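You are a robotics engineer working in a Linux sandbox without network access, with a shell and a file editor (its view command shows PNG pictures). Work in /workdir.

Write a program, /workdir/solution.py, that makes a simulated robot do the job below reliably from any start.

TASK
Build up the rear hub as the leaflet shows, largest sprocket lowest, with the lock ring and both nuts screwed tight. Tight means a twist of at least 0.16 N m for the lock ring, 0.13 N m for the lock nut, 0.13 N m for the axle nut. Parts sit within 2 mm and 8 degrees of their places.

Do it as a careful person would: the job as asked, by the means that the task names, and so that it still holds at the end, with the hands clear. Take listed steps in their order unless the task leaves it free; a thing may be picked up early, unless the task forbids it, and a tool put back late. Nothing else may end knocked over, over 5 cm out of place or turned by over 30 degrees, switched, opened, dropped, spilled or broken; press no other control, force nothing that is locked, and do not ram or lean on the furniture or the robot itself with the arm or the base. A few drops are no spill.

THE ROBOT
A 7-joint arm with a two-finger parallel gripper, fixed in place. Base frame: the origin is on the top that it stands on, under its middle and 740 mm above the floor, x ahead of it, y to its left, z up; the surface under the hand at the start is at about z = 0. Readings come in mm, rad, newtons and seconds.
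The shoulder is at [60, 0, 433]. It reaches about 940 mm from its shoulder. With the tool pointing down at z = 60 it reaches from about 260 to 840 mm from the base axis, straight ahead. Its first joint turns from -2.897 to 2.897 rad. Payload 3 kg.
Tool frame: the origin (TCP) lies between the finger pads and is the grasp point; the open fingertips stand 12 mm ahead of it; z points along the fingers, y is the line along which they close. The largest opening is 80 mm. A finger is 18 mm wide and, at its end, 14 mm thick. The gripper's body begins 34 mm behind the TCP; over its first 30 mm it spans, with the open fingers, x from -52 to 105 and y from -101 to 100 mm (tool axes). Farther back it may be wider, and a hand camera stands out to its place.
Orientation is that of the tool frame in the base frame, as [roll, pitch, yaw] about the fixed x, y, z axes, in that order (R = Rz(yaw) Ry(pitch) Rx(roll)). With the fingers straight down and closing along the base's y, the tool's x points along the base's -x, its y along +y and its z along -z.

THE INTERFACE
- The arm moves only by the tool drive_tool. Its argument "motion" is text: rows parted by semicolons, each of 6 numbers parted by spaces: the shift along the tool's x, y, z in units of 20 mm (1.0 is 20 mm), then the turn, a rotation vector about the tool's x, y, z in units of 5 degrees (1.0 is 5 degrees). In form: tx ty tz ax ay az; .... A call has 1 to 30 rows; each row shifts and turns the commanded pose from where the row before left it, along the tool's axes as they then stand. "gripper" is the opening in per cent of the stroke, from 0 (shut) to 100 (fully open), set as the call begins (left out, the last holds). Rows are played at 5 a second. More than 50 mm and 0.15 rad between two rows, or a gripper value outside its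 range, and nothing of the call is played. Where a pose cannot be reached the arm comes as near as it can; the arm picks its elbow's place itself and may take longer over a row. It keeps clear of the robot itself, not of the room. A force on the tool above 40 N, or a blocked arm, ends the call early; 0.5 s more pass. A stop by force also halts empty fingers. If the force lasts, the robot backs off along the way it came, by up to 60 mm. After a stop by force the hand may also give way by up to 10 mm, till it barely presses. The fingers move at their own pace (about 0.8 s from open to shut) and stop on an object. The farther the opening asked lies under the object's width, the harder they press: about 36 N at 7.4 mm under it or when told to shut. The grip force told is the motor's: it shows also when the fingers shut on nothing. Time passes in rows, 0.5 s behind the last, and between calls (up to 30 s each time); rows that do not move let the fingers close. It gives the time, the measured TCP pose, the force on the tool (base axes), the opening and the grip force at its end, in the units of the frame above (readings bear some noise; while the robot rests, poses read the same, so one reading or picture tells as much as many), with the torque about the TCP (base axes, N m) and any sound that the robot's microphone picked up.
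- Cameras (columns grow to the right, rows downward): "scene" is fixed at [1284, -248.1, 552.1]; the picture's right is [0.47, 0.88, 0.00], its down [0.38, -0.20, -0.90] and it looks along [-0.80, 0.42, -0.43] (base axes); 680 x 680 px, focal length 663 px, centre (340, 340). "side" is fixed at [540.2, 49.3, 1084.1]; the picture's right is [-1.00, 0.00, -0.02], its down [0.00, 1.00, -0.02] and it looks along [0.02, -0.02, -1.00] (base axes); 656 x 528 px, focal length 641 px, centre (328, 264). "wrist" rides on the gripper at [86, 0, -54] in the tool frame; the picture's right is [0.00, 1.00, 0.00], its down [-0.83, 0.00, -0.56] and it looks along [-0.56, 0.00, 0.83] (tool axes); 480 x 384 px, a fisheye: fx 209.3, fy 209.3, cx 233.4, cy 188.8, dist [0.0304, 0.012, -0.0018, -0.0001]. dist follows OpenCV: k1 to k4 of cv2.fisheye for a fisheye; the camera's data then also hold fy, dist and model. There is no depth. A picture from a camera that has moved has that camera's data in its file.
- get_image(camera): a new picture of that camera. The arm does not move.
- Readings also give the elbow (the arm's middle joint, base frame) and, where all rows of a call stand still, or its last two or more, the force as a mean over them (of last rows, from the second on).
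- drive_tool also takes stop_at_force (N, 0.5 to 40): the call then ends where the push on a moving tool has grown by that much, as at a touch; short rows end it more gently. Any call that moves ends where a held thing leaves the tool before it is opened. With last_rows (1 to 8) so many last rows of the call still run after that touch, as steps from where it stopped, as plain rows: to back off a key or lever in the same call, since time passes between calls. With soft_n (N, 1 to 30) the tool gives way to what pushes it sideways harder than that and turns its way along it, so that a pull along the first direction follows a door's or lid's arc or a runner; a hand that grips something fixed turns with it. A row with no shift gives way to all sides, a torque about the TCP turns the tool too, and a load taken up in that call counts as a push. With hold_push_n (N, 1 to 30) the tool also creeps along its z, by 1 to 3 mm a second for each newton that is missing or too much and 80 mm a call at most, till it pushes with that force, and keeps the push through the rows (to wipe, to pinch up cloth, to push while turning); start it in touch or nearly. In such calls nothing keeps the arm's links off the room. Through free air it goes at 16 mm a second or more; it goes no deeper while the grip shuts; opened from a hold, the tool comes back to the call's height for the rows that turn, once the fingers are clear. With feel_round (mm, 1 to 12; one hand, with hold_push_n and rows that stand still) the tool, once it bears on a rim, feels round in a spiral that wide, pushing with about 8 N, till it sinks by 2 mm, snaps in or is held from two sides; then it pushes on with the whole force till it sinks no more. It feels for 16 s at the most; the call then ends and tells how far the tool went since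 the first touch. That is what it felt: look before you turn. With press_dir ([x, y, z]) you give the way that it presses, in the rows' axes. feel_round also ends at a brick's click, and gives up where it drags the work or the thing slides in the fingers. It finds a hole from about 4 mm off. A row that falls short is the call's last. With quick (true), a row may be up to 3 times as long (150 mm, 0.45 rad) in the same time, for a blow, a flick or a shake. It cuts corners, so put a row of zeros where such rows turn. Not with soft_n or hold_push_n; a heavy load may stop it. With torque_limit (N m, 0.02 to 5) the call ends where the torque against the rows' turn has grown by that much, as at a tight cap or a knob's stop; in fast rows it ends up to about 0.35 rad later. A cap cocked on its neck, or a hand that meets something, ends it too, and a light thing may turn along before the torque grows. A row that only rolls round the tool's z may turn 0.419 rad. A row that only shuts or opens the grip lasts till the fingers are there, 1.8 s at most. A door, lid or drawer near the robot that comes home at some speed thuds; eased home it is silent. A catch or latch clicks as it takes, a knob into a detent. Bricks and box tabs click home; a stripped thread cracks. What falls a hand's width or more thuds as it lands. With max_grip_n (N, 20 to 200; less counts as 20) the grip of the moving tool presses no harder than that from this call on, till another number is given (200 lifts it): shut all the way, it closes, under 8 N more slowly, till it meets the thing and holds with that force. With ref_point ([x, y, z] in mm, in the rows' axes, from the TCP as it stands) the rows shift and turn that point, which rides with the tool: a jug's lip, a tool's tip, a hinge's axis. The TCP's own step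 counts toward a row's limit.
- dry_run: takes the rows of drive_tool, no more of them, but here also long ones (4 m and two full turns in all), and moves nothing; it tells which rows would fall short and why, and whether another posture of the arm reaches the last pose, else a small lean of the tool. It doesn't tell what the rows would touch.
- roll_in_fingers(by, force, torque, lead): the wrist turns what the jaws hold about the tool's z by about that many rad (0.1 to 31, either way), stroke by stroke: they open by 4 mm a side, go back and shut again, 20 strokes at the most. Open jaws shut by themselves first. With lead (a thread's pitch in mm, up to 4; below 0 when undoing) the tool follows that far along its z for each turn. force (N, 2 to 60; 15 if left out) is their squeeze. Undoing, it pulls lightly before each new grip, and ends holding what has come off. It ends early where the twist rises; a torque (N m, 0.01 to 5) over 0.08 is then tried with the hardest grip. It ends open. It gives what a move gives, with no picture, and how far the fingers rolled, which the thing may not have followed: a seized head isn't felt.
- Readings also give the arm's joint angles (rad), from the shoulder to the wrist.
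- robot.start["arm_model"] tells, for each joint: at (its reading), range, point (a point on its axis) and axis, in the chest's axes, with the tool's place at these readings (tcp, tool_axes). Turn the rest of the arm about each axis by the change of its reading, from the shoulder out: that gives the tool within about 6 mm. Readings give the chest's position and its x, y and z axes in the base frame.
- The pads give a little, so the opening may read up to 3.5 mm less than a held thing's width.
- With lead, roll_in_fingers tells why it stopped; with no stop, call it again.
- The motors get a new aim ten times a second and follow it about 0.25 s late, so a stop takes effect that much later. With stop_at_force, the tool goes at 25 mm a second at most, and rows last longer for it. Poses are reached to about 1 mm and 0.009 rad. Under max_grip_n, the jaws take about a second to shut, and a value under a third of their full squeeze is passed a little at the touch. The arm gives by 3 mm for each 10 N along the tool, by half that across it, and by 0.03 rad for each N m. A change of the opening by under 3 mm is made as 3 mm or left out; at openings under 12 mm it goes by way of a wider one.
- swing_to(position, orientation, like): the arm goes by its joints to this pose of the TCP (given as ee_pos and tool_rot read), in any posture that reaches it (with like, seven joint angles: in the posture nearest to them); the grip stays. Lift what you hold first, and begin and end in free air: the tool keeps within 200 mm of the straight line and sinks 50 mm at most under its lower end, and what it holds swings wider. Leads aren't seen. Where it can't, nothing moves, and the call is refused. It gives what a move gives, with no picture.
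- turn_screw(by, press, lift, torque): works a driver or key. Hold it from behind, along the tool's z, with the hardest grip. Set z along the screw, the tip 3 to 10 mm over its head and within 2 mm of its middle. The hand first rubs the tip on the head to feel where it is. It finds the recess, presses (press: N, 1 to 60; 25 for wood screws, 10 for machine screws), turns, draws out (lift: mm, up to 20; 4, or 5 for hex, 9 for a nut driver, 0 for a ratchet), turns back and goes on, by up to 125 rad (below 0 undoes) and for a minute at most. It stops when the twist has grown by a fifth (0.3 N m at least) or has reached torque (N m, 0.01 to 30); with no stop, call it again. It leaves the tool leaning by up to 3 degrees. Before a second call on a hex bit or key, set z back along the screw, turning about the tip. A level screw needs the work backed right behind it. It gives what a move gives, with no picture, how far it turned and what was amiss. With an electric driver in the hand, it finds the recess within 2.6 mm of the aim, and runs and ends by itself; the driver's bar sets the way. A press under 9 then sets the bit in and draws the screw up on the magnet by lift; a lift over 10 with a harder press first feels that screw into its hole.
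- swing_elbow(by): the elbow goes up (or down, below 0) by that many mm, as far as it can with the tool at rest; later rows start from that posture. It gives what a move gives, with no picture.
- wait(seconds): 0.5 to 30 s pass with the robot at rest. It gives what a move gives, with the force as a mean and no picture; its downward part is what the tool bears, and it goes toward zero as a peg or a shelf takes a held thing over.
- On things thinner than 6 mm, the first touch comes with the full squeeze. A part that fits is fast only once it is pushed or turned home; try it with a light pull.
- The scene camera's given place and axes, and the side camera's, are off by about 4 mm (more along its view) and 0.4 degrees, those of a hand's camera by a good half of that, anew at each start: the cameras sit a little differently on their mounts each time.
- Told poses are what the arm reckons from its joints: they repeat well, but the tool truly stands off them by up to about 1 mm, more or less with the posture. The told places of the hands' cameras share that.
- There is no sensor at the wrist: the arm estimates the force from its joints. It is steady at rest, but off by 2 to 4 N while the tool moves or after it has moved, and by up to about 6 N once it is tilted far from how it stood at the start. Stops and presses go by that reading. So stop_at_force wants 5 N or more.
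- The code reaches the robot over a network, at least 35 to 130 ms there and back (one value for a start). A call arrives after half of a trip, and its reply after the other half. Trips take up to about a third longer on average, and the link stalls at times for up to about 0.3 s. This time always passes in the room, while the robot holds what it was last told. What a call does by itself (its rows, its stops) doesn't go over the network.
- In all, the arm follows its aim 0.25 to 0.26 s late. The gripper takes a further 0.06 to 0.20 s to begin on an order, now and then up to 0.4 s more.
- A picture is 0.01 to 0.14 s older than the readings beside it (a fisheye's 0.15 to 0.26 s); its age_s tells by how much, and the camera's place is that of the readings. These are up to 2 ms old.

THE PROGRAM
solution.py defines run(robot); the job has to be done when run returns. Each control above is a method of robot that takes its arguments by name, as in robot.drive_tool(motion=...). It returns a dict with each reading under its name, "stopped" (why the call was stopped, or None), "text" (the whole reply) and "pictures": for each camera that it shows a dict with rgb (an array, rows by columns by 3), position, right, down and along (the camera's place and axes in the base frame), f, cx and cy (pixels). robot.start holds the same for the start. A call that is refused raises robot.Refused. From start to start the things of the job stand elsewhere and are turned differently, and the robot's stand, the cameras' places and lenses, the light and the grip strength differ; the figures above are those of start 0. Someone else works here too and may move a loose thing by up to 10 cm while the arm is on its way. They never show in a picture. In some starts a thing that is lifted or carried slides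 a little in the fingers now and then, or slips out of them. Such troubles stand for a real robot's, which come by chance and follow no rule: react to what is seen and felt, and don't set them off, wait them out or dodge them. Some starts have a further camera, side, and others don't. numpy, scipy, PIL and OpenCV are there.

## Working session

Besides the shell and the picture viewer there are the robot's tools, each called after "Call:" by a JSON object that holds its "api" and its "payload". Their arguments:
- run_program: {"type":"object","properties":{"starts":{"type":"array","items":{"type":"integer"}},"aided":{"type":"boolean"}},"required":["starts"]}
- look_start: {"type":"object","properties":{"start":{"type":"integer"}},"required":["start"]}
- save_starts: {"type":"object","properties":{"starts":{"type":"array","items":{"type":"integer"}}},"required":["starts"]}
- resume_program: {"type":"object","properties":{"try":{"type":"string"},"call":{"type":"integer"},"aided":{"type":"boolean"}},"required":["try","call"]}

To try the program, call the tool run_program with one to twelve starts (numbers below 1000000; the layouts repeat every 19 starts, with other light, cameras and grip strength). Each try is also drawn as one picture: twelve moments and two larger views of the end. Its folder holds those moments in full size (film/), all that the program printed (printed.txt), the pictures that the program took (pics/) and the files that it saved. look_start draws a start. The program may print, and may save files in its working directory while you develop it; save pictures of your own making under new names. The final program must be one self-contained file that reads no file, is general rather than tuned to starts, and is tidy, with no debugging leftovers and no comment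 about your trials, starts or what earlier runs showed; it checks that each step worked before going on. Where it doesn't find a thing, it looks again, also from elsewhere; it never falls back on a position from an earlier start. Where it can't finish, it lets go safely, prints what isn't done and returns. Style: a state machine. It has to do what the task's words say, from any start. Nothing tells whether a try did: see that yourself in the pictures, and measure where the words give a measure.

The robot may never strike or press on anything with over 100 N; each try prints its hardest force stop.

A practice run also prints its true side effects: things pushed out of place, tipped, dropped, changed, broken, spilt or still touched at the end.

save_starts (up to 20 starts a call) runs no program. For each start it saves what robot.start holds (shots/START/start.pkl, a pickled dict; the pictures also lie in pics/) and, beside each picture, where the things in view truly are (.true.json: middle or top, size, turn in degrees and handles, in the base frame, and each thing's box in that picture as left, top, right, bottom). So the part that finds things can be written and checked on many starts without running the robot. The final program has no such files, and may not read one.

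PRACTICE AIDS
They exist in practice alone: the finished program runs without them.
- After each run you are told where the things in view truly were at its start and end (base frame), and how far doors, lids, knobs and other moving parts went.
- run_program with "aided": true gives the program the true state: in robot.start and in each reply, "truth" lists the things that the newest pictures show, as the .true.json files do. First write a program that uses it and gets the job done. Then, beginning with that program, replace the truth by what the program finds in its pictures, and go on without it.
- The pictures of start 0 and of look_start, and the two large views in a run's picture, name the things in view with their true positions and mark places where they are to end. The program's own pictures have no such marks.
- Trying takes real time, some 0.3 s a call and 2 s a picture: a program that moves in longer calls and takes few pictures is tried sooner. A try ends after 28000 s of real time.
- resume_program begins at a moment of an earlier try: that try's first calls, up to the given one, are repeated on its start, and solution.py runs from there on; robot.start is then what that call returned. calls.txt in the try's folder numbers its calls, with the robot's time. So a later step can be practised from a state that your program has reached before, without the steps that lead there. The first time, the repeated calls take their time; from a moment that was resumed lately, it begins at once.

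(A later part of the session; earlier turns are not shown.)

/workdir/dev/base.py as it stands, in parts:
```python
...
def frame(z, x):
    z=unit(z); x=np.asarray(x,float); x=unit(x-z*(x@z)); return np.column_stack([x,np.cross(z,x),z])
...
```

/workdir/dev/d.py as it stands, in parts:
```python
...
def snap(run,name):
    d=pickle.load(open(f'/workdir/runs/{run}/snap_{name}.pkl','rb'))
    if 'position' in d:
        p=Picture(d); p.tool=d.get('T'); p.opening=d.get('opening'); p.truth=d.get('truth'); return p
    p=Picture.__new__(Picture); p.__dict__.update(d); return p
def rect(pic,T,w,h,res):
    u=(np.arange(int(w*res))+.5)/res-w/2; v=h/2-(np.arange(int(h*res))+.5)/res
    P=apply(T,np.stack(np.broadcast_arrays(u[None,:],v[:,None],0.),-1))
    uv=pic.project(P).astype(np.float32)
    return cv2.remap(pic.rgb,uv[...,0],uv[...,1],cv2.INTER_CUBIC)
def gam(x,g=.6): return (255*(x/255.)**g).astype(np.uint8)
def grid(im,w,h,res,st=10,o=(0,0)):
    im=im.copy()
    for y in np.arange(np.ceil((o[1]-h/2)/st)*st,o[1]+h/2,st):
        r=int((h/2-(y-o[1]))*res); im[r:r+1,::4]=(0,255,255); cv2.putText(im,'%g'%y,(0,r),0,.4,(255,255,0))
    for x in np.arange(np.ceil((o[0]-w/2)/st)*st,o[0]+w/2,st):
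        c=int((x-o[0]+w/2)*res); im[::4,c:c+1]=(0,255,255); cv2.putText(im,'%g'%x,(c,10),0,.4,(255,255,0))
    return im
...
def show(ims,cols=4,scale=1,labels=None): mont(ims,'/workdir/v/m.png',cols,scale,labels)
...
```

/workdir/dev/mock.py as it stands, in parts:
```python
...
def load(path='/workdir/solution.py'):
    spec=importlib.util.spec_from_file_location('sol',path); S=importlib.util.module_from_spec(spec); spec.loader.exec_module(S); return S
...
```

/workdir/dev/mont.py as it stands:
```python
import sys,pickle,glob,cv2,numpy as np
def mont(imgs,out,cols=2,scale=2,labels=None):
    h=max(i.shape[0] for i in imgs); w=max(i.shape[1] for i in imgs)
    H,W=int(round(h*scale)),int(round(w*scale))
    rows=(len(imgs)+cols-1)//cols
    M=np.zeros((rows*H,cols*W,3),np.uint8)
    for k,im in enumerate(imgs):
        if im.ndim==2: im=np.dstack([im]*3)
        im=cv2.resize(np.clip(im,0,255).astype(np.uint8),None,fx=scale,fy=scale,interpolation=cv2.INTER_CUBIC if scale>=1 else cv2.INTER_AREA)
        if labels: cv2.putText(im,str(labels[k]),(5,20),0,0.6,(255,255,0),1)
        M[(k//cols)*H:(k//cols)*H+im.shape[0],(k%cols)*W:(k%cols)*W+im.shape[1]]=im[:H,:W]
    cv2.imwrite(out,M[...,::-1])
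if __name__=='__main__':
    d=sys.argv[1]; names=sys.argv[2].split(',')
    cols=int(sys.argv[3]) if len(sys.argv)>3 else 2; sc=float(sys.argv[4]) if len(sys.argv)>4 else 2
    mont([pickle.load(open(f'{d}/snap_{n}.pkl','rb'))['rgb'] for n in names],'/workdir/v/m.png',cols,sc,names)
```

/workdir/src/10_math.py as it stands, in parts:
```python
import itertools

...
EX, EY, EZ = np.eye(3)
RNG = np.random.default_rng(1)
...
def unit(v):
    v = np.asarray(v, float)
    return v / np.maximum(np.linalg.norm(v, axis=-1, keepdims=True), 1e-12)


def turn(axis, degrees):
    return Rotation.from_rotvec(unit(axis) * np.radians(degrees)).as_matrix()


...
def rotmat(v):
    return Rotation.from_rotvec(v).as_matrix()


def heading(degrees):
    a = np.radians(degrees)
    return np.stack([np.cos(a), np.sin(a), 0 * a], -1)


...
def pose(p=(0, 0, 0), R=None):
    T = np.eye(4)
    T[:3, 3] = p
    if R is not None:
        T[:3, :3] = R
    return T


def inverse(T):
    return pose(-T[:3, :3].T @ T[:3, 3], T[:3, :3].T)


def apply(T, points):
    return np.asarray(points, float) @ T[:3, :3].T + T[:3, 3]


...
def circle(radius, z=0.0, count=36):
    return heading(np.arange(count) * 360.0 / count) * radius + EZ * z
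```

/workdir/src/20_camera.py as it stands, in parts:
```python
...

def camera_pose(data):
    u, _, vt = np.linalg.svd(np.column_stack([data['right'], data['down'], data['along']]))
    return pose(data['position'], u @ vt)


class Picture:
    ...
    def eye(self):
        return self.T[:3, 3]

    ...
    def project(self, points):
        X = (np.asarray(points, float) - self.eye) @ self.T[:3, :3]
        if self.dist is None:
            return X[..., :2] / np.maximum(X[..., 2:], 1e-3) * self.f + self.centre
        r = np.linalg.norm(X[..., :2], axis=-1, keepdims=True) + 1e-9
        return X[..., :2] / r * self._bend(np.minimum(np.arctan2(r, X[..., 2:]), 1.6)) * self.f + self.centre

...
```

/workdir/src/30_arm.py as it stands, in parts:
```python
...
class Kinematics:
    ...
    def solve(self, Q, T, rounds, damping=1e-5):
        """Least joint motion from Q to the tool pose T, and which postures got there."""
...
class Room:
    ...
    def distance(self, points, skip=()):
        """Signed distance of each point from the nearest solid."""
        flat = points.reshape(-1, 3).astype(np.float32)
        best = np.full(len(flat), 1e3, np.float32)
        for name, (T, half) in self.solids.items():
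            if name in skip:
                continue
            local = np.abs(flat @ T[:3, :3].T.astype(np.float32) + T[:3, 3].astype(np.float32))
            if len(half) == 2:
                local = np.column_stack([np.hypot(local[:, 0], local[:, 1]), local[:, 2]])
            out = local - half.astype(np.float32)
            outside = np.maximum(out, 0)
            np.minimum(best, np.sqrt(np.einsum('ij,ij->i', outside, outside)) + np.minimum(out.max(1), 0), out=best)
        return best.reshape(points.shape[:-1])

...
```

View /workdir/v/m.png

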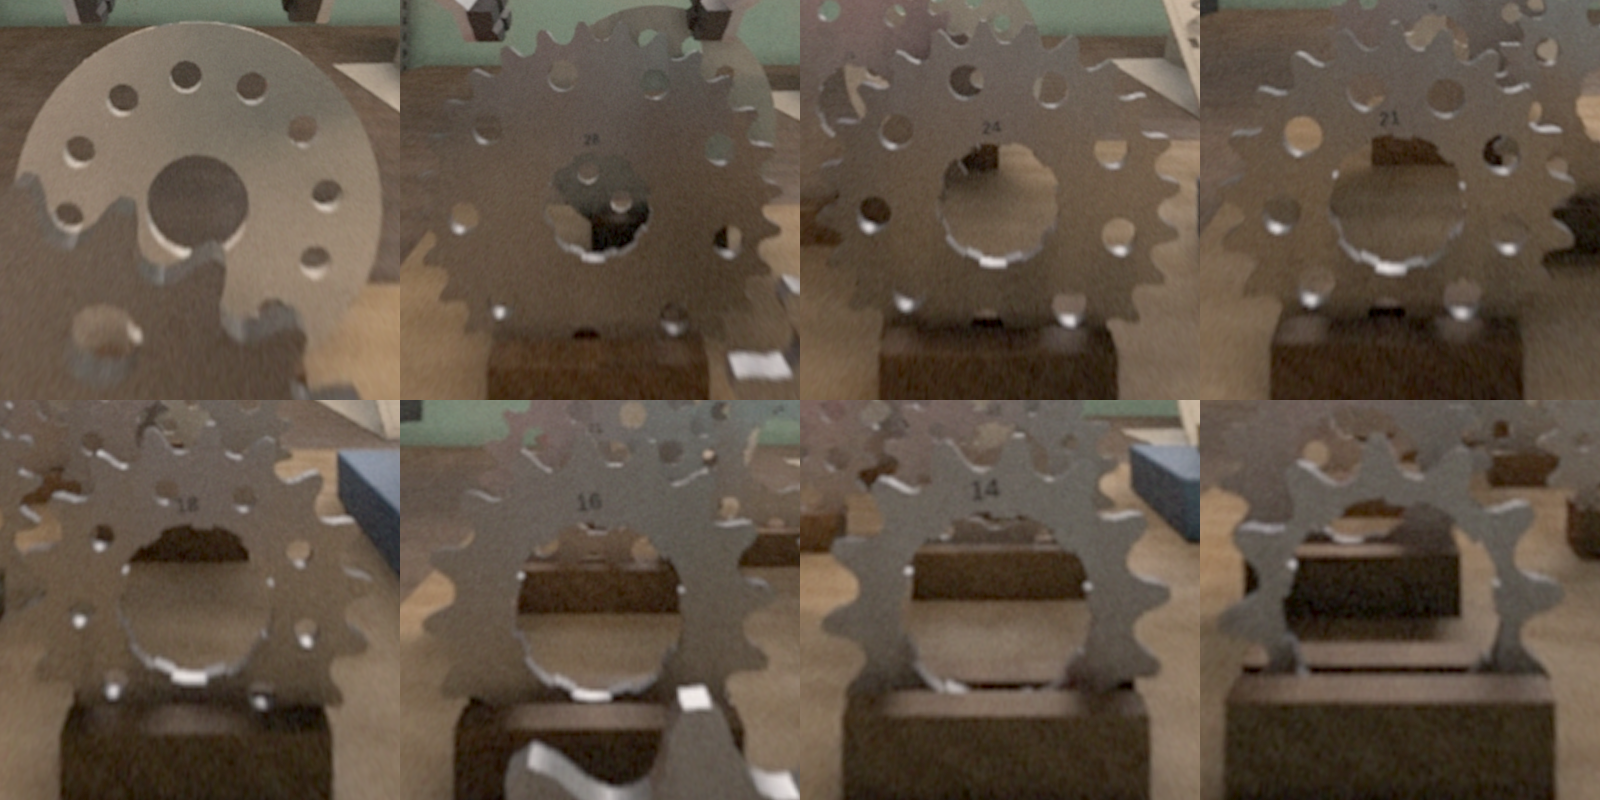

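```bash
cd /workdir; cat > src/22_fit.py <<'E'


# ---------------------------------------------------------------- shapes and their edges in pictures

class Solid:
    """A box (three half sizes) or a tube (radius, half height and bore)."""

    def __init__(self, T, half, bore=0.0):
        self.T, self.half, self.bore = T, np.array(half, float), bore
        self.back = inverse(T)

    def placed(self, T):
        return Solid(T @ self.T, self.half, self.bore)

    def distance(self, points):
        local = np.abs(points @ self.back[:3, :3].T.astype(points.dtype) + self.back[:3, 3].astype(points.dtype))
        if len(self.half) == 2:
            local = np.column_stack([np.hypot(local[:, 0], local[:, 1]), local[:, 2]])
        out = local - self.half.astype(points.dtype)
        outside = np.maximum(out, 0)
        return np.sqrt(np.einsum('ij,ij->i', outside, outside)) + np.minimum(out.max(1), 0)

    def hides(self, points, eye, margin=0.0):
        """Whether the solid, grown by the margin, lies between each point and the eye."""
        a = apply(self.back, points)
        d = apply(self.back, eye) - a + 1e-9
        half = self.half + margin
        slabs = slice(2, 3) if len(half) == 2 else slice(0, 3)
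        size = half[-1] if len(half) == 2 else half
        t = np.stack([(-size - a[:, slabs]) / d[:, slabs], (size - a[:, slabs]) / d[:, slabs]])
        low, high = np.maximum(t.min(0).max(1), 0), np.minimum(t.max(0).min(1), 1)
        if len(half) == 3:
            return low < high
        a, d = a[:, :2], d[:, :2]
        nearest = np.clip(-(a * d).sum(1) / (d * d).sum(1), low, high)
        radius = [np.linalg.norm(a + d * s[:, None], axis=1) for s in (nearest, low, high)]
        return (low < high) & (radius[0] < half[0]) & (np.maximum(radius[1], radius[2]) > self.bore - margin)


def tube(radius, low, high, bore=0.0):
    return Solid(pose((0, 0, (low + high) / 2)), (radius, (high - low) / 2), bore)


def box(low, high):
    return Solid(pose(np.add(low, high) / 2), np.subtract(high, low) / 2)


def hidden(points, eye, solids, margin=0.0):
    out = np.zeros(len(points), bool)
    for solid in solids:
        out |= solid.hides(points, eye, margin)
    return out


class Shape:
    """The sharp edges and round walls of a thing, and the solids that fill it."""
    SPACING = 0.7

    def __init__(self, *solids):
        self.solids = list(solids)
        self.sharp = np.zeros((0, 4, 3))
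        self.walls = []

    def _add(self, points, along, face, other_face):
        self.sharp = np.concatenate([self.sharp, np.stack(np.broadcast_arrays(points, along, face, other_face), 1)])

    def lathe(self, *profile):
        """A turned surface: (radius, height) points, with the material to the left of the way."""
        profile = np.array(profile, float)
        normals = unit(np.diff(profile, axis=0) @ [[0, -1], [1, 0]])
        for (r, z), before, after in zip(profile[1:], normals, normals[1:]):
            out = circle(1, 0, int(2 * np.pi * r / self.SPACING))
            self._add(out * r + EZ * z, np.cross(EZ, out), out * before[0] + EZ * before[1], out * after[0] + EZ * after[1])
        self.walls += [(a, b, n) for a, b, n in zip(profile, profile[1:], normals) if n[0] > 0.5]
        return self

    def prism(self, outline, low, high, corners=False):
        """Upright walls on an outline, which runs anticlockwise round the material."""
        start = np.c_[np.asarray(outline, float)[:, :2], np.zeros(len(outline))]
        step = np.roll(start, -1, 0) - start
        length = np.linalg.norm(step, axis=1)
        ends = np.cumsum(length)
        s = np.arange(self.SPACING / 2, ends[-1], self.SPACING)
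        i = np.searchsorted(ends, s)
        along = unit(step)
        out = np.cross(along, EZ)
        points = start[i] + along[i] * (s - ends[i] + length[i])[:, None]
        self._add(points + EZ * high, along[i], out[i], EZ)
        self._add(points + EZ * low, along[i], out[i], -EZ)
        if corners:
            heights = np.arange(low + self.SPACING, high, self.SPACING)[:, None] * EZ
            for corner, face, other_face in zip(start, out, np.roll(out, 1, 0)):
                self._add(corner + heights, EZ, face, other_face)
        return self

    def holes(self, count, ring, radius, low, high, first=0.0):
        for centre in circle(ring, 0, count) @ turn(EZ, first).T:
            self.prism(centre + circle(radius, 0, 24)[::-1], low, high)
        return self

    def edges(self, eye):
        """Points and directions of the edges that face the eye, and which of them are outlines."""
        points, along = self.sharp[:, 0], self.sharp[:, 1]
        facing = (np.einsum('nfk,nk->nf', self.sharp[:, 2:], eye - points) > 0).sum(1)
        parts = [(points[facing > 0], along[facing > 0], facing[facing > 0] == 1)]
        far, bearing = np.hypot(*eye[:2]) + 1e-9, np.degrees(np.arctan2(eye[1], eye[0]))
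        for a, b, n in self.walls:
            cosine = (n[0] * a[0] - n[1] * (eye[2] - a[1])) / (n[0] * far)
            share = np.arange(self.SPACING, np.linalg.norm(b - a), self.SPACING)[:, None] / np.linalg.norm(b - a)
            for side in (-1, 1) if abs(cosine) < 1 else ():
                out = heading(bearing + side * np.degrees(np.arccos(cosine)))
                p, q = out * a[0] + EZ * a[1], out * b[0] + EZ * b[1]
                parts.append((p + share * (q - p), np.tile(unit(q - p), (len(share), 1)), np.ones(len(share), bool)))
        points, along, outline = (np.concatenate(column) for column in zip(*parts))
        seen = ~hidden(points, eye, self.solids, -0.4)
        return points[seen], along[seen], outline[seen]


def hand_solids(opening):
    """What the wrist camera sees of the hand, in the tool frame."""
    solids = [box((-24, -104, -80), (24, 104, -33))]
    for side in (-1, 1):
        for x, y0, y1, z0, z1 in ((9.5, 0, 15, -6, 12.5), (11, 3, 21, -14, -4), (11, 8, 28, -34, -12)):
            y = sorted((side * (opening / 2 + y0), side * (opening / 2 + y1)))
            solids.append(box((-x, y[0], z0), (x, y[1], z1)))
    return solids


class Sight:
    """A shape in a picture; place(x) is its pose for the parameters x."""

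    def __init__(self, picture, shape, place, blockers=()):
        self.picture, self.shape, self.place = picture, shape, place
        self.blockers = list(blockers)
        if picture.tool is not None:
            self.blockers += [solid.placed(picture.tool) for solid in hand_solids(picture.opening)]

    def samples(self, x, most):
        """Visible edge points (shape frame), their pixels and the edges' normals there."""
        T, picture = self.place(x), self.picture
        points, along, outline = self.shape.edges(apply(np.linalg.inv(T), picture.eye))
        world = apply(T, points)
        pixels = picture.project(world)
        along = picture.project(apply(T, points + along * Shape.SPACING)) - pixels
        length = np.linalg.norm(along, axis=1) * picture.holds(pixels)
        pitch = max(1.5, length.sum() / most)
        keep = np.flatnonzero(np.diff(np.cumsum(length) // pitch, prepend=0) > 0)
        keep = keep[~hidden(world[keep], picture.eye, self.blockers, 0.8)]
        return points[keep], pixels[keep], unit(along[keep]) @ [[0, 1], [-1, 0]], outline[keep]

    def measure(self, x, spread, reach, most):
        """How each edge point moves with the parameters, and the edges found across it."""
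        points, pixels, normals, outline = self.samples(x, most)
        moves = [self.picture.project(apply(self.place(x + 0.01 * step), points)) - pixels for step in np.diag(spread)]
        slope = np.einsum('pnk,nk->np', moves, normals) / 0.01
        offsets, strength = self.picture.edges_across(pixels, normals, reach)
        return slope, offsets, strength, np.where(outline, 1.0, 0.6)


class Fit:
    """The parameters at which the sights' edges lie best on the pictures' edges.

    x are the parameters, error their uncertainty, score the share of the edges that was found and
    support the number of edge points that was found."""

    def __init__(self, sights, spread, x=None, search=1500, rounds=3, most=700):
        self.sights, self.spread, self.most = sights, np.array(spread, float), most
        self.prior = np.zeros(len(spread)) if x is None else np.array(x, float)
        self.x = self.prior.copy()
        self.score, self.support, self.error = 0.0, 0.0, self.spread
        if search:
            self._search(search)
        for width in (1.3, 0.9, 0.7, 0.7)[-rounds - 1:]:
            found = self._measure(4)
            if len(found[0]) < 8:
                return
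            self.x = self.x + self._climb(found, np.zeros(len(spread)), [width] * 4) * self.spread
        slope, offsets, strength, weight = self._measure(3)
        near = (strength * np.exp(-0.5 * (offsets / 0.7) ** 2)).max(1) * weight
        self.support, self.score = near.sum(), near.sum() / max(weight.sum(), 8)
        self.error = self.spread * np.sqrt(np.diag(np.linalg.inv(self._normal_matrix(slope, near))))

    def _measure(self, reach):
        found = [sight.measure(self.x, self.spread, reach, self.most) for sight in self.sights]
        return [np.concatenate(column) for column in zip(*found)]

    def _normal_matrix(self, slope, weight):
        return slope.T @ (slope * weight[:, None]) + np.eye(len(self.x))

    def _climb(self, found, step, widths):
        slope, offsets, strength, weight = found
        rows = np.arange(len(slope))
        for width in widths:
            near = strength * np.exp(-0.5 * ((offsets - (slope @ step)[:, None]) / width) ** 2)
            best = near.argmax(1)
            w = near[rows, best] * weight
            pull = slope.T @ (w * offsets[rows, best]) - (self.x - self.prior) / self.spread
            step = np.linalg.solve(self._normal_matrix(slope, w), pull)
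        return step

    def _search(self, count):
        slope = self._measure(2)[0]
        if len(slope) < 8:
            return
        swing = np.percentile(np.linalg.norm(slope, axis=1), 80)
        found = self._measure(int(np.clip(2.5 * swing + 2, 4, 24)))
        slope, offsets, strength, weight = (column[::1 + len(slope) // 300] for column in found)

        def merit(steps, width):
            misses = (offsets - (steps @ slope.T)[..., None]).astype(np.float32) / width
            return (strength * np.maximum(1 - misses * misses / 4, 0)).max(2) @ weight / weight.sum() - 0.004 * (steps ** 2).sum(1)

        steps = RNG.normal(0, 1, (count, len(self.x))) * RNG.uniform(0, 1, (count, 1)) ** 0.3
        width = float(np.clip(swing / 4, 0.9, 1.8))
        steps = steps[np.argsort(-merit(steps, width))[:12]]
        steps = np.array([self._climb(found, step, np.linspace(width, 0.8, 6)) for step in steps])
        self.x = self.x + steps[np.argmax(merit(steps, 0.7))] * self.spread
E
cat >> src/20_camera.py <<'E'

    def holds(self, pixels, border=4):
        """Whether the pixels lie within the picture and, for a fisheye, within its circle."""
        inside = ((pixels > border) & (pixels < np.array(self.rgb.shape[1::-1]) - border)).all(-1)
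        if self.dist is None:
            return inside
        return inside & (np.linalg.norm((pixels - self.centre) / self.f, axis=-1) < 1.12)

    def sample(self, image, pixels):
        maps = np.asarray(pixels, np.float32)
        return cv2.remap(image, maps[..., 0], maps[..., 1], cv2.INTER_CUBIC, borderMode=cv2.BORDER_REPLICATE)

    @functools.cached_property
    def gradients(self):
        """Colour gradients along the columns and rows, in units of the picture's grain."""
        image = cv2.GaussianBlur(self.rgb.astype(np.float32), (0, 0), 0.7) @ OPPONENTS
        both = [cv2.Scharr(image, -1, 1, 0), cv2.Scharr(image, -1, 0, 1)]
        lit = self.rgb.max(2) > 12
        grain = np.percentile(np.hypot(*both)[lit], 35, axis=0) if lit.any() else np.ones(3)
        return [g / np.maximum(grain, 0.35 * grain[0] + 1e-3).astype(np.float32) for g in both]

    def edges_across(self, pixels, normals, reach):
        """Offsets and strengths (0 to 1) of the clearest edges along each normal."""
        keep = 3 + reach // 3
        if not len(pixels):
            return np.zeros((0, keep)), np.zeros((0, keep))
        steps = np.arange(-reach - 0.5, reach + 0.6, 0.5)
        line = pixels[:, None] + normals[:, None] * steps[:, None]
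        gx, gy = (self.sample(g, line) for g in self.gradients)
        nx, ny = normals[:, 0, None, None], normals[:, 1, None, None]
        across, along = ((gx * nx + gy * ny) ** 2).sum(2), ((gy * nx - gx * ny) ** 2).sum(2)
        size = np.sqrt(across)
        before, middle, after = size[:, :-2], size[:, 1:-1], size[:, 2:]
        peak = (middle > before) & (middle >= after)
        offsets = steps[1:-1] + 0.25 * (before - after) / np.minimum(before - 2 * middle + after, -1e-6) * peak
        strength = (across / (across + 4 * along + 14))[:, 1:-1] * peak
        best = np.argsort(-strength, 1)[:, :keep]
        return np.take_along_axis(offsets, best, 1), np.take_along_axis(strength, best, 1)
E
python - <<'E'
s=open('/workdir/src/20_camera.py').read()
s=s.replace("def camera_pose","OPPONENTS = np.array([[0.33, 0.5, -0.25], [0.33, 0, 0.5], [0.33, -0.5, -0.25]], np.float32)\n\n\ndef camera_pose")
open('/workdir/src/20_camera.py','w').write(s)
s=open('/workdir/src/10_math.py').read()
s=s.replace("import itertools","import functools\nimport itertools")
open('/workdir/src/10_math.py','w').write(s)
E
cat >> dev/d.py <<'E'
def overlay(fit,half=None,size=400,g=.7,which=None):
    out=[]
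    for s in fit.sights if which is None else [fit.sights[i] for i in which]:
        pts,pix,n,o=s.samples(fit.x,1500)
        if not len(pix): out.append(np.zeros((size,size,3),np.uint8)); continue
        c=(pix.min(0)+pix.max(0))/2; h=half or (pix.max(0)-pix.min(0)).max()/2+6; k=size/2/h
        im=gam(cv2.warpAffine(s.picture.rgb,np.array([[k,0,k*h-k*c[0]],[0,k,k*h-k*c[1]]],float),(size,size),flags=cv2.INTER_CUBIC),g)
        off,st=s.picture.edges_across(pix,n,3); near=(st*np.exp(-.5*(off/.7)**2)).max(1)
        for u,w in zip(np.round((pix-c+h)*k).astype(int),near):
            if 0<=u[0]<size and 0<=u[1]<size: im[u[1],u[0]]=(0,255,0) if w>.35 else (255,0,255)
        out.append(im)
    return out
def step6(x): return pose(x[:3],rotmat(np.radians(x[3:6])))
E
cat > dev/t4.py <<'E'
exec(open('/workdir/dev/d.py').read())
import time
def rectangle(x,y): return [(-x,-y),(x,-y),(x,y),(-x,y)]
H=Shape(tube(30,64,68),tube(14,64,125),tube(30,121,124),tube(16.2,124,160,15),tube(8,150,168),tube(4.7,168,210),box((-55,-42,9),(55,42,39)),box((-29,-15,39),(29,15,52)))
H.prism(rectangle(55,42),9,39,True)
H.lathe((0,64),(30,64),(30,68),(0,68)).lathe((0,121),(30,121),(30,124),(0,124))
H.lathe((8,160),(8,168),(0,168)).lathe((4.7,168),(4.7,209),(0,209)).lathe((16.2,158),(16.2,160),(0,160))
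ims=[]
for run in ('009_start0','009_start4'):
    pics=[snap(run,'h%d'%i) for i in range(4)]; B=pics[0].B
    def place(p): return lambda x: p.T@inverse(step6(x[4:10]))@inverse(p.T)@B@pose(x[:3],turn(EZ,x[3]))
    t=time.time(); f=Fit([Sight(p,H,place(p)) for p in pics],[1,1,1,.5,2,2,2,.3,.3,.3],search=4000); print(f.x,f.error,f.score,time.time()-t)
    ims+=overlay(f)
show(ims,4)
E
python dev/t4.py
```

```text
[ 0.49 -3.51 -0.51 -0.1  -0.85  4.4  -4.81  0.27  0.02  0.09] [0.15 0.27 0.18 0.11 0.29 0.19 0.18 0.04 0.04 0.04] 0.40793141394436117 1.147217035293579
[-0.6   1.65 -1.63 -0.02  0.04  1.42 -0.63 -0.11 -0.02 -0.05] [0.2  0.22 0.1  0.11 0.18 0.26 0.13 0.04 0.03 0.05] 0.41690479492539445 0.7709541320800781
```

View /workdir/v/m.png

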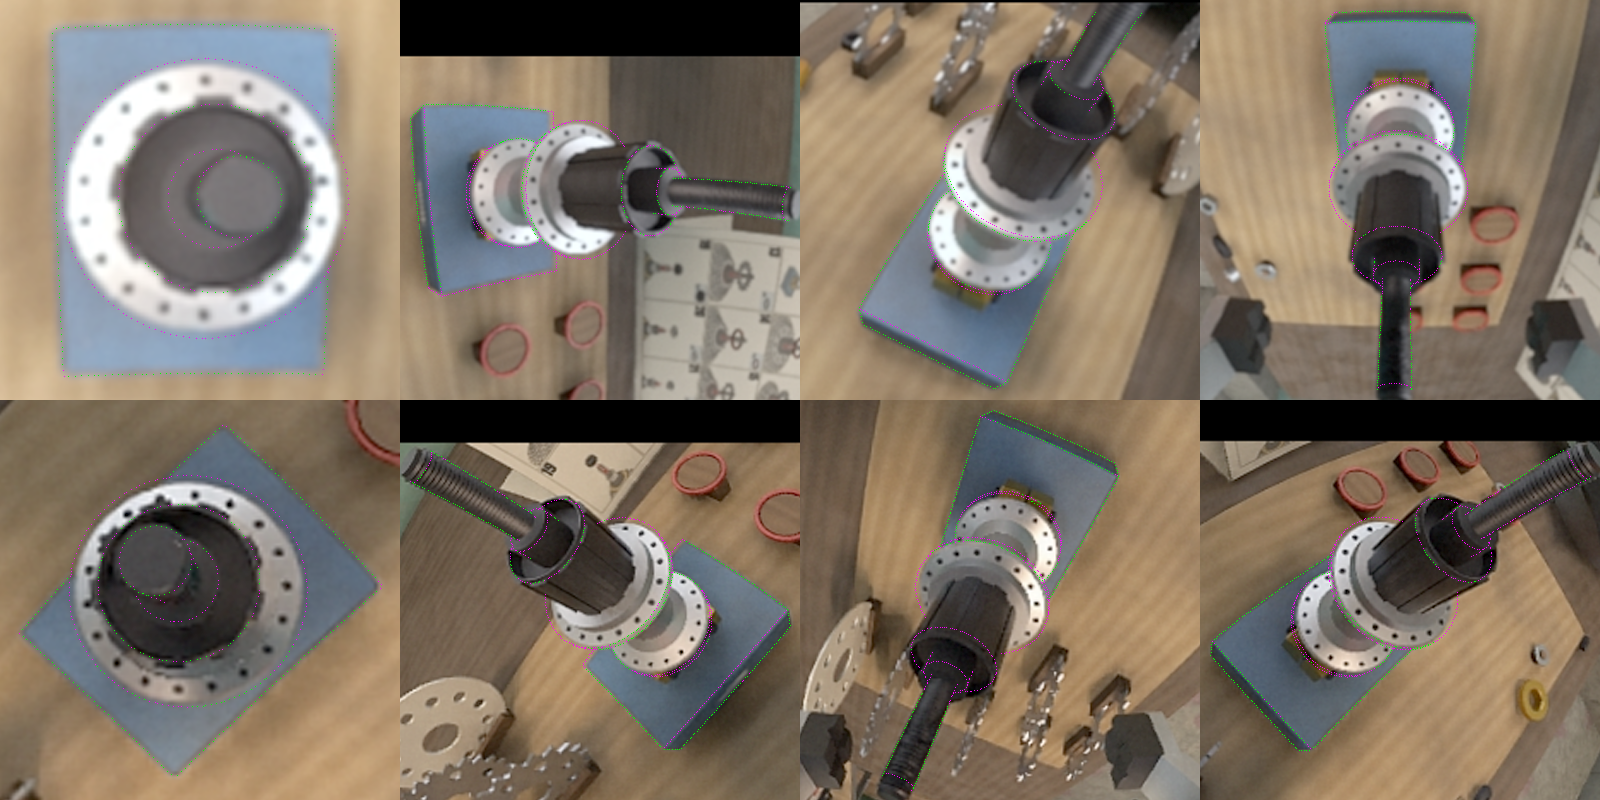

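```bash
cd /workdir; cat > dev/t5.py <<'E'
exec(open('/workdir/dev/d.py').read())
import time
names=[os.path.basename(f)[5:-4] for f in sorted(glob.glob('/workdir/runs/010_start14/snap_*.pkl'))]
pics=[snap('010_start14',n) for n in names]
B=pose((520,75,0))
def scale(r,z=1): return np.diag([r,r,z,1.])
RING=Shape(tube(20.5,-1.55,1.55,17.7)).lathe((17.7,0),(17.7,-1.55),(20.5,-1.55),(20.5,1.55),(17.7,1.55),(17.7,0))
RING.sharp=RING.sharp[np.hypot(*RING.sharp[:,0,:2].T)>19]
RING.solids=[tube(20.5,-1.55,1.55)]
AX=Shape(tube(4.7,168,209)).lathe((4.7,169),(4.7,208))
HUBS=[tube(30,60,127),tube(17,124,160),tube(5,160,210),box((-55,-42,9),(55,42,30))]
S=[]
for p in pics:
    for i in range(6):
        c=B@pose((110+75*(i%3),78-75*(i//3),26.5))
        if np.linalg.norm(c[:3,3]-p.eye)<190:
            S.append(Sight(p,RING,lambda x,p=p,c=c: p.T@inverse(step6(x[:6]))@inverse(p.T)@c@pose(x[6:9])@scale(1+x[9]/20.5,1+x[10]/3.1),[s.placed(B) for s in HUBS]))
    if np.linalg.norm(B[:3,3]+190*EZ-p.eye)<190: S.append(Sight(p,AX,lambda x,p=p: p.T@inverse(step6(x[:6]))@inverse(p.T)@B@pose((x[6],x[7],0))@scale(1+x[11]/4.7)))
print(len(S))
f=Fit(S,[2,2,2,.3,.3,.3,.5,.5,.7,.3,.3,.3],search=4000,most=100); print(f.x,f.error,f.score)
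f=Fit(S,[2,2,2,.3,.3,.3,.5,.5,.7,.3,.3,.3],x=f.x,search=0,most=100); print(f.x,f.error,f.score)
pickle.dump(f.x,open('/workdir/v/cal14.pkl','wb'))
# residual offset of each sight
for s in S:
    g=Fit([Sight(s.picture,s.shape,lambda y,s=s: s.picture.T@pose((y[0],y[1],0))@inverse(s.picture.T)@s.place(f.x))],[.7,.7],search=100,most=100)
    if g.support>20: print(names[pics.index(s.picture)],'%s %.2f'%(g.x,g.score),end='; ')
E
python dev/t5.py
```

```text
57
[ 0.07  1.38 -1.05 -0.02  0.23  0.14 -1.24  0.26 -0.37 -0.14 -0.6  -0.09] [0.06 0.07 0.05 0.03 0.03 0.02 0.03 0.04 0.05 0.02 0.05 0.02] 0.5360897840975145
[ 0.06  1.39 -1.03 -0.01  0.24  0.14 -1.25  0.28 -0.38 -0.14 -0.64 -0.09] [0.06 0.07 0.05 0.03 0.03 0.02 0.03 0.04 0.05 0.02 0.05 0.02] 0.5360642131332508
fh_a [-0.09 -0.06] 0.39; fh_l [-0.28 -0.46] 0.54; fh_l [-0.18 -0.02] 0.80; fh_o [ 0.24 -1.05] 0.29; fh_s [0.06 0.18] 0.64; ped_s [-0.55  0.34] 0.70; ped_s [-0.45  0.05] 0.62; ped_s [-0.17  0.59] 0.77; ped_s [0.02 0.18] 0.56; ped_s [ 0.04 -0.14] 0.56; ped_t [-0.   0.3] 0.66; ped_t [-0.15  0.27] 0.46; ped_t [-0.2   0.04] 0.92; ped_t [-0.51  0.15] 0.69; ped_t [-1.06  0.57] 0.67; ped_x [ 0.77 -0.23] 0.68; ped_x [0.12 0.81] 0.55; ped_x [ 0.04 -0.18] 0.70; ring_s [ 0.3  -0.13] 0.66; ring_s [ 0.19 -0.33] 0.68; ring_t [ 0.09 -0.14] 0.55; ring_t [ 0.15 -0.12] 0.55; ring_t [ 0.24 -0.36] 0.70; ring_t [ 0.02 -0.12] 0.62; ring_t [0.33 0.95] 0.64; seal_s [0.16 1.69] 0.57; seal_s [ 0.06 -0.23] 0.67; seal_s [ 0.21 -0.26] 0.58; seal_t [1.5  0.26] 0.67; seal_t [ 0.44 -0.64] 0.60; seal_t [ 0.2  -0.47] 0.67; seal_t [ 0.15 -0.67] 0.57; sleeve_s [-0.17  0.07] 0.54; sleeve_s [0.67 1.83] 0.55; sleeve_s [0.01 0.11] 0.68; sleeve_s [-0.14  0.  ] 0.68; sleeve_t [-0.06  0.69] 0.64; sleeve_t [-0.2  -0.05] 0.70; sleeve_t [ 0.13 -0.07] 0.64; sleeve_t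 [-0.82  0.03] 0.54; sleeve_t [-0.31  0.18] 0.65; sleeve_t [0.46 0.19] 0.58; 
```

```bash
cd /workdir; cat >> dev/d.py <<'E'
def scale(r,z=1,y=None): return np.diag([r,r if y is None else y,z,1.])
def rectangle(x,y): return [(-x,-y),(x,-y),(x,y),(-x,y)]
def pics14():
    x=pickle.load(open('/workdir/v/cal14.pkl','rb')); out={}
    for run in ('010_start14','004_start14'):
        for f in sorted(glob.glob(f'/workdir/runs/{run}/snap_*.pkl')):
            n=os.path.basename(f)[5:-4]; p=snap(run,n)
            if p.dist is None: continue
            p.T=p.T@step6(x[:6]); p.opening=p.opening or 80; out[n]=p
    return out,pose((520+x[6],75+x[7],0))
E
python - <<'E'
exec(open('/workdir/dev/d.py').read())
P,B=pics14()
ims=[]
p=P['fh_l']; ims.append(grid(gam(rect(p,B@pose((0,0,70),turn(EX,90)),130,130,4),.6),130,130,4,10,(0,70)))
p=P['anut_s']; ims.append(grid(gam(rect(p,B@pose((0,-42,50),turn(EX,90)),130,130,4),.6),130,130,4,10,(0,50)))
p=P['top0']; ims.append(grid(gam(rect(p,B@pose((0,0,124)),65,65,8),.6),65,65,8,10,(0,0)))
show(ims,3)
E
```

```text
(no output)
```

View /workdir/v/m.png

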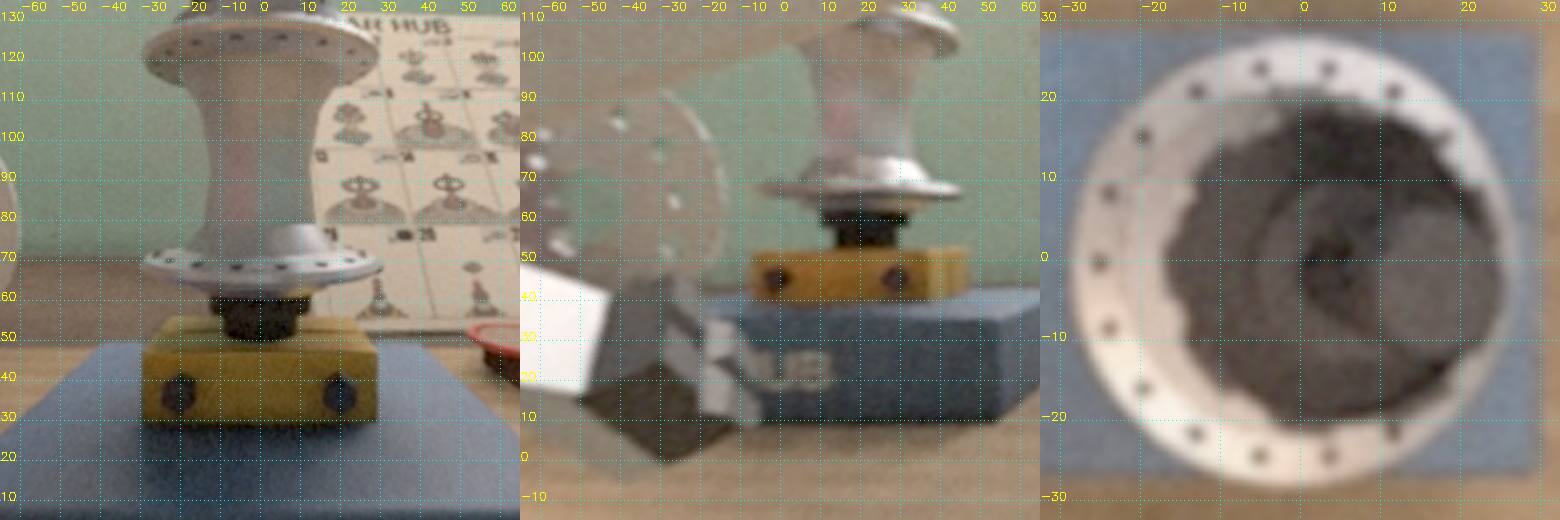

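```bash
cd /workdir; cat > dev/t6.py <<'E'
exec(open('/workdir/dev/d.py').read())
P,B=pics14()
BL=[tube(29,67,70),tube(13,64,125),tube(29,119,122),tube(16.2,124,160,15),tube(8,150,168),tube(4.7,168,210),box((-55,-42,9),(55,42,37)),box((-25,-15,37),(25,15,52))]
def feat(name,shape,place,spread,skip=(),far=260,show_=None):
    S=[Sight(p,shape,lambda x:B@place(x),[s.placed(B) for i,s in enumerate(BL) if i not in skip]) for n,p in P.items() if np.linalg.norm(apply(B@place(np.zeros(len(spread))),(0,0,0))-p.eye)<far and not n.startswith('f2') and not n.startswith('f3') and not n.startswith('f4') and not n.startswith('f5') and not n.startswith('f6')]
    f=Fit(S,spread,search=3000,most=200); f=Fit(S,spread,x=f.x,search=0,most=200); print(name,len(S),f.x,f.error,'%.2f'%f.score); return f
def disc(r,h): return Shape(tube(r,-h,0)).lathe((0,-h),(r,-h),(r,0),(0,0))
f=feat('block 55 42 9..37',Shape().prism(rectangle(55,42),0,28,True),lambda x: pose((x[4],x[5],9+x[3]))@scale(1+x[0]/55,1+x[2]/28,1+x[1]/42),[1,1,1.5,1,.5,.5],[6])
f=feat('jaws 25 15 37..52',Shape().prism(rectangle(25,15),0,15,True),lambda x: pose((0,0,37+x[3]))@scale(1+x[0]/25,1+x[2]/15,1+x[1]/15),[2,3,2,1],[6,7])
f=feat('low flange r29 top 70 h3',disc(29,3),lambda x: pose((x[3],x[4],70+x[1]))@scale(1+x[0]/29,1+x[2]/3),[1,1.5,.7,.5,.5],[0])
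f=feat('up flange r29 top 122 h3',disc(29,3),lambda x: pose((x[3],x[4],122+x[1]))@scale(1+x[0]/29,1+x[2]/3),[1,1.5,.7,.5,.5],[2,1])
hs=Shape().holes(18,25,1.1,-.01,0)
f=feat('up holes r25 z122',hs,lambda x: pose((x[3],x[4],122+x[1]),turn(EZ,x[2]))@scale(1+x[0]/25),[.5,1,1,.5,.5],[2])
f=feat('shoulder r21 z127',Shape().lathe((21,124),(21,127),(0,127)),lambda x: pose((0,0,x[1]))@scale(1+x[0]/21),[1.5,1],[1,2],far=330)
f=feat('collar r8 top168',Shape().lathe((8,-8),(8,0),(0,0)),lambda x: pose((x[2],x[3],168+x[1]))@scale(1+x[0]/8),[.5,1,.5,.5],[4,5],far=130)
f=feat('rim r16.2 top160',Shape().lathe((16.2,-.5),(16.2,0),(0,0)),lambda x: pose((x[2],x[3],160+x[1]))@scale(1+x[0]/16.2),[.3,.6,.5,.5],[3],far=130)
f=feat('rim in r15.2 top160',Shape().lathe((16,0),(15.2,0),(15.2,-5)),lambda x: pose((x[2],x[3],160+x[1]))@scale(1+x[0]/15.2),[.3,.6,.5,.5],[3],far=130)
f=feat('axle r4.7',Shape().lathe((4.7,-18),(4.7,18)),lambda x: pose((x[1],x[2],188))@scale(1+x[0]/4.7),[.3,.5,.5],[4,5],far=200)
f=feat('tip r3.9 top210',Shape().lathe((3.9,-1),(3.9,0),(0,0)),lambda x: pose((x[2],x[3],210+x[1]))@scale(1+x[0]/3.9),[.4,.7,.5,.5],[5],far=130)
f=feat('body r13',Shape().lathe((13,-8),(13,8)),lambda x: pose((0,0,92))@scale(1+x[0]/13),[1],[1],far=250)
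f=feat('board',Shape().prism(rectangle(300,150),0,9,True),lambda x: pose((x[3],-30+x[4],0))@scale(1+x[0]/300,1+x[2]/9,1+x[1]/150),[3,3,1,2,2],far=400)
E
python dev/t6.py
```

```text
block 55 42 9..37 23 [-0.4  -0.61 -2.15  0.84 -0.    0.1 ] [0.04 0.04 0.07 0.06 0.04 0.05] 0.62
jaws 25 15 37..52 26 [0.6  0.17 0.01 0.03] [0.06 0.1  0.09 0.06] 0.52
low flange r29 top 70 h3 28 [-0.79  1.6  -1.34 -0.16 -1.05] [0.07 0.07 0.08 0.06 0.11] 0.64
up flange r29 top 122 h3 29 [-0.65 -1.68 -2.98 -0.08 -0.35] [0.03 0.06 0.09 0.03 0.04] 0.64
up holes r25 z122 29 [ 0.04 -1.19  0.   -0.11 -0.39] [0.04 0.07 0.1  0.04 0.05] 0.48
shoulder r21 z127 32 [ 1.01 -0.6 ] [0.03 0.06] 0.46
collar r8 top168 10 [ 0.44  0.58  0.01 -0.39] [0.03 0.05 0.04 0.06] 0.33
rim r16.2 top160 8 [-0.2   0.44  0.19  0.34] [0.03 0.04 0.04 0.05] 0.39
rim in r15.2 top160 8 [-0.04  0.53  0.01 -0.72] [0.03 0.04 0.04 0.05] 0.44
axle r4.7 21 [-0.09 -0.04 -0.08] [0.02 0.02 0.04] 0.54
tip r3.9 top210 12 [ 0.11 -0.18 -0.02 -0.37] [0.03 0.06 0.05 0.05] 0.42
body r13 29 [-0.17] [0.08] 0.56
board 33 [-0.7  -0.69 -0.63 -0.52 -0.23] [0.09 0.04 0.04 0.08 0.03] 0.54
```

```bash
cd /workdir; cat > dev/t7.py <<'E'
exec(open('/workdir/dev/d.py').read())
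P,B=pics14()
REF={28:(-205,45,67.3,58.3,41,4.5),24:(-140,-2,59.2,50.2,33.5,4.5),21:(-225,-42,53.1,44.1,28.5,4.5),18:(-130,-78,47,38,25.5,2.5),16:(-225,-110,43,34,0,0),14:(-130,-145,39,30,0,0),12:(-215,-160,35,26,0,0)}
def outline(n,R):
    ph=np.array([-.5,-.4,-.3,-.2,-.07,.07,.2,.3,.4]); dr=np.array([5.8,5.5,4.5,2.6,0,0,2.6,4.5,5.5])
    return (heading(((np.arange(n)[:,None]+ph)*360/n).ravel())*np.tile(R-dr,n)[:,None])
ims=[];ims2=[]
for n,(x,y,z,R,hr,hs) in REF.items():
    S=Shape().prism(outline(n,R),-.9,.9).prism(circle(17,0,72)[::-1],-.9,.9)
    p=P['f%d'%R]; T=B@pose((x,y,z),turn(EX,90))
    bl=[box((-30,-7,9),(30,7,25)).placed(B@pose((x,y,0)))]
    f=Fit([Sight(p,S,lambda u:T@pose(u[:3],turn(EZ,u[3])@rotmat(np.radians([u[4],u[5],0]))),bl)],[1,1,1,3,1.5,.7],search=6000)
    print(n,f.x,f.error,'%.2f'%f.score)
    Tp=f.sights[0].place(f.x)
    # polar gradient picture of the front face
    a=np.arange(0,360,.5); r=np.arange(13,R+4,.2)
    pts=apply(Tp,heading(a)[None]*r[:,None,None]+EZ*.9); uv=p.project(pts)
    g=np.sqrt(sum((p.sample(G,uv)**2).sum(2) for G in p.gradients)); g=np.minimum(g/14,1)
    ims2.append(cv2.resize(g[::-1]*255,(1080,int(len(r)*.75))))
    ims+=overlay(f)
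im=np.vstack(ims2).astype(np.uint8); im=np.dstack([im]*3)
for d in range(0,360,20): im[::6,d*3]=(255,255,0)
cv2.imwrite('/workdir/v/m.png',im[...,::-1])
E
python dev/t7.py
```

```text
28 [-0.03 -0.3   0.65  4.76 -0.11 -0.06] [0.06 0.06 0.1  0.07 0.17 0.13] 0.37
24 [ 0.26  0.55  1.08  4.74 -0.12  0.15] [0.06 0.08 0.11 0.08 0.2  0.15] 0.41
21 [-0.02  0.66  0.91  4.99  0.28  0.02] [0.06 0.1  0.15 0.1  0.25 0.2 ] 0.36
18 [-0.26  1.07  1.11  4.95  0.34 -0.03] [0.06 0.12 0.17 0.13 0.28 0.25] 0.36
16 [ 0.54 -0.38  1.51  4.42 -0.61  0.54] [0.06 0.08 0.16 0.13 0.42 0.31] 0.33
14 [ 0.02  0.31  1.7   4.97 -0.36 -0.1 ] [0.05 0.09 0.17 0.15 0.52 0.34] 0.39
12 [-0.67  0.92  2.21  4.85  0.84 -0.17] [0.05 0.11 0.2  0.19 0.68 0.42] 0.39
```

View /workdir/v/m.png

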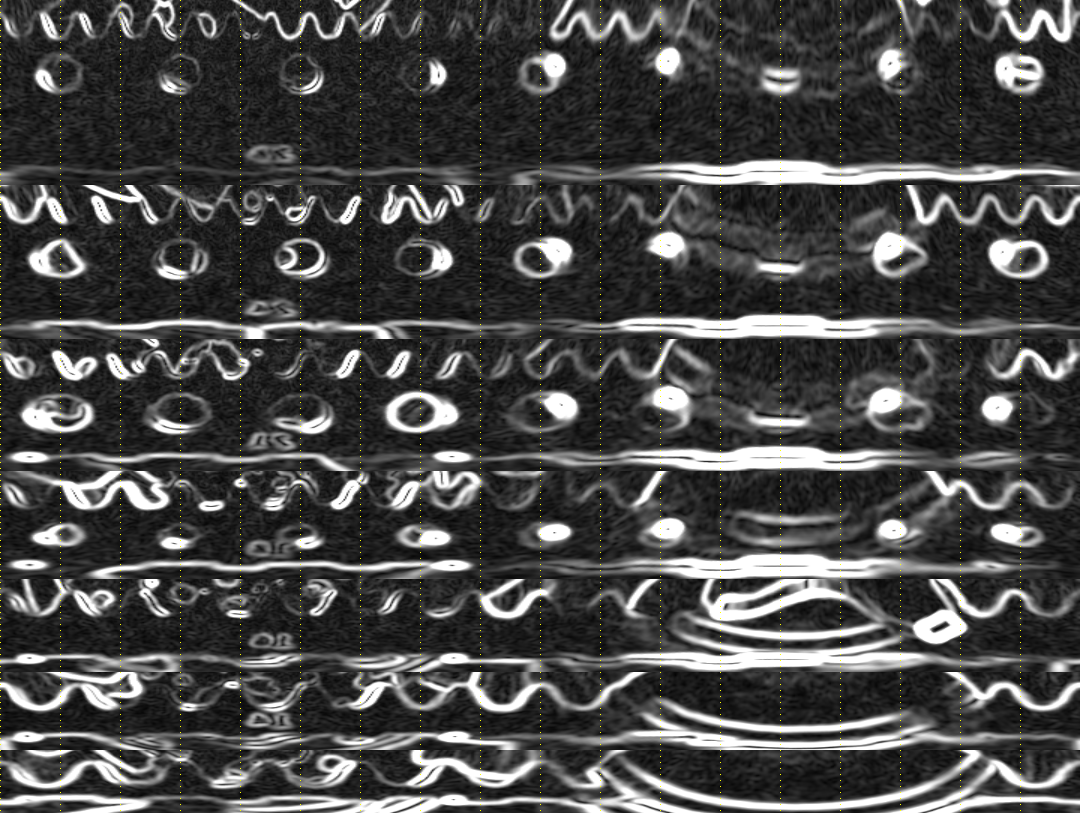

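```bash
cd /workdir; cat > dev/t7.py <<'E'
exec(open('/workdir/dev/d.py').read())
P,B=pics14()
REF={28:(-205,45,67.3,58.3,41.5,4.5),24:(-140,-2,59.2,50.2,35,4.5),21:(-225,-42,53.1,44.1,29,4.5),18:(-130,-78,47,38,25.5,2.6),16:(-225,-110,43,34,0,0),14:(-130,-145,39,30,0,0),12:(-215,-160,35,26,0,0)}
def outline(n,R,ph,dr):
    ph=np.r_[-np.array(ph[::-1]),ph[:-1]]; dr=np.r_[dr[::-1],dr[:-1]]
    return (heading(((np.arange(n)[:,None]+ph)*360/n).ravel())*np.tile(R-dr,n)[:,None])
def bore(r0=16.5,r1=17.7,w=10):
    a=np.array([20-w,20-w,20,20+w,20+w,40.]); r=[r0,r1,r1,r1,r0,r0]
    return (heading((np.arange(9)[:,None]*40+a).ravel())*np.tile(r,9)[:,None])[::-1]
ims=[]
for n,(x,y,z,R,hr,hs) in REF.items():
    S=Shape().prism(outline(n,R,[.07,.2,.3,.4,.5],[0,2.6,4.5,5.5,5.8]),-.9,.9).prism(bore(),-.9,.9)
    if hr: S.holes(9,hr,hs,-.9,.9,20)
    p=P['f%d'%R]; T=B@pose((x,y,z),turn(EX,90)@turn(EZ,5))
    bl=[box((-30,-7,9),(30,7,25)).placed(B@pose((x,y,0)))]
    f=Fit([Sight(p,S,lambda u:T@pose(u[:3],turn(EZ,u[3])@rotmat(np.radians([u[4],u[5],0]))),bl)],[.7,.3,.4,1,.5,.3],search=3000)
    print(n,f.x,f.error,'%.2f'%f.score,end=' ')
    Tp=f.sights[0].place(f.x)
    if hr:
        for hs2 in (hs-.4,hs-.2,hs,hs+.2,hs+.4):
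            g=Fit([Sight(p,Shape().holes(9,hr,hs2,-.9,.9,20),lambda u:Tp@scale(1+u[0]/hr),bl)],[1],search=300); print('[%.1f: %.2f %.2f]'%(hs2,hr+g.x[0],g.score),end='')
    print()
    def fold(k,a0,r,sel):
        acc=0
        for i in range(k):
            c=a0+i*360/k
            if not sel(c%360): continue
            a=c+np.linspace(-1,1,200)*180/k*1.0
            zz=.9 if (np.sin(np.radians(c))<0)==(r[0]>19) else -.9
            uv=p.project(apply(Tp,heading(a)[None]*r[:,None,None]+EZ*zz))
            g=np.sqrt(sum((p.sample(G,uv)**2).sum(2) for G in p.gradients)); acc=acc+np.minimum(g/8,1)
        return np.dstack([(acc/acc.max()*255)[::-1].astype(np.uint8)]*3)
    a=fold(n,0,np.arange(R-8,R+2,.05),lambda c:c<200 or c>340); a[40::20,::5]=(255,255,0); a[::5,::20]=(255,255,0)
    b=fold(9,20,np.arange(14,20,.03),lambda c:c<200 or c>330); b[::33,::5]=(255,255,0); b[::5,::25]=(255,255,0)
    ims.append(np.vstack([a,b]))
show(ims,7)
E
python dev/t7.py
```

```text
28 [-0.07 -0.32  0.67 -0.2  -0.04 -0.09] [0.07 0.07 0.11 0.08 0.18 0.13] 0.31 [4.1: 43.17 0.25][4.3: 42.93 0.31][4.5: 42.84 0.36][4.7: 42.79 0.36][4.9: 42.65 0.31]
24 [ 0.16  0.2   0.6  -0.16 -0.15 -0.09] [0.06 0.08 0.12 0.09 0.19 0.15] 0.38 [4.1: 35.55 0.27][4.3: 35.30 0.30][4.5: 34.97 0.37][4.7: 34.84 0.45][4.9: 34.79 0.46]
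21 [-0.05  0.01  0.22  0.06  0.26 -0.05] [0.06 0.1  0.14 0.11 0.23 0.18] 0.34 [4.1: 29.54 0.25][4.3: 29.32 0.28][4.5: 28.99 0.35][4.7: 28.88 0.42][4.9: 28.81 0.43]
18 [ 0.04 -0.1  -0.12  0.49  0.53 -0.09] [0.07 0.12 0.17 0.15 0.27 0.22] 0.31 [2.2: 25.69 0.21][2.4: 25.08 0.26][2.6: 25.11 0.34][2.8: 25.11 0.35][3.0: 25.09 0.32]
16 [ 0.44 -0.77  0.66 -0.44  0.39 -0.03] [0.06 0.08 0.16 0.13 0.33 0.24] 0.30 
14 [-0.09 -0.48  0.76 -0.07  0.17 -0.07] [0.06 0.09 0.17 0.14 0.38 0.24] 0.34 
12 [-0.63 -0.35  0.41  0.13  0.05  0.04] [0.06 0.09 0.2  0.18 0.43 0.26] 0.36 
```

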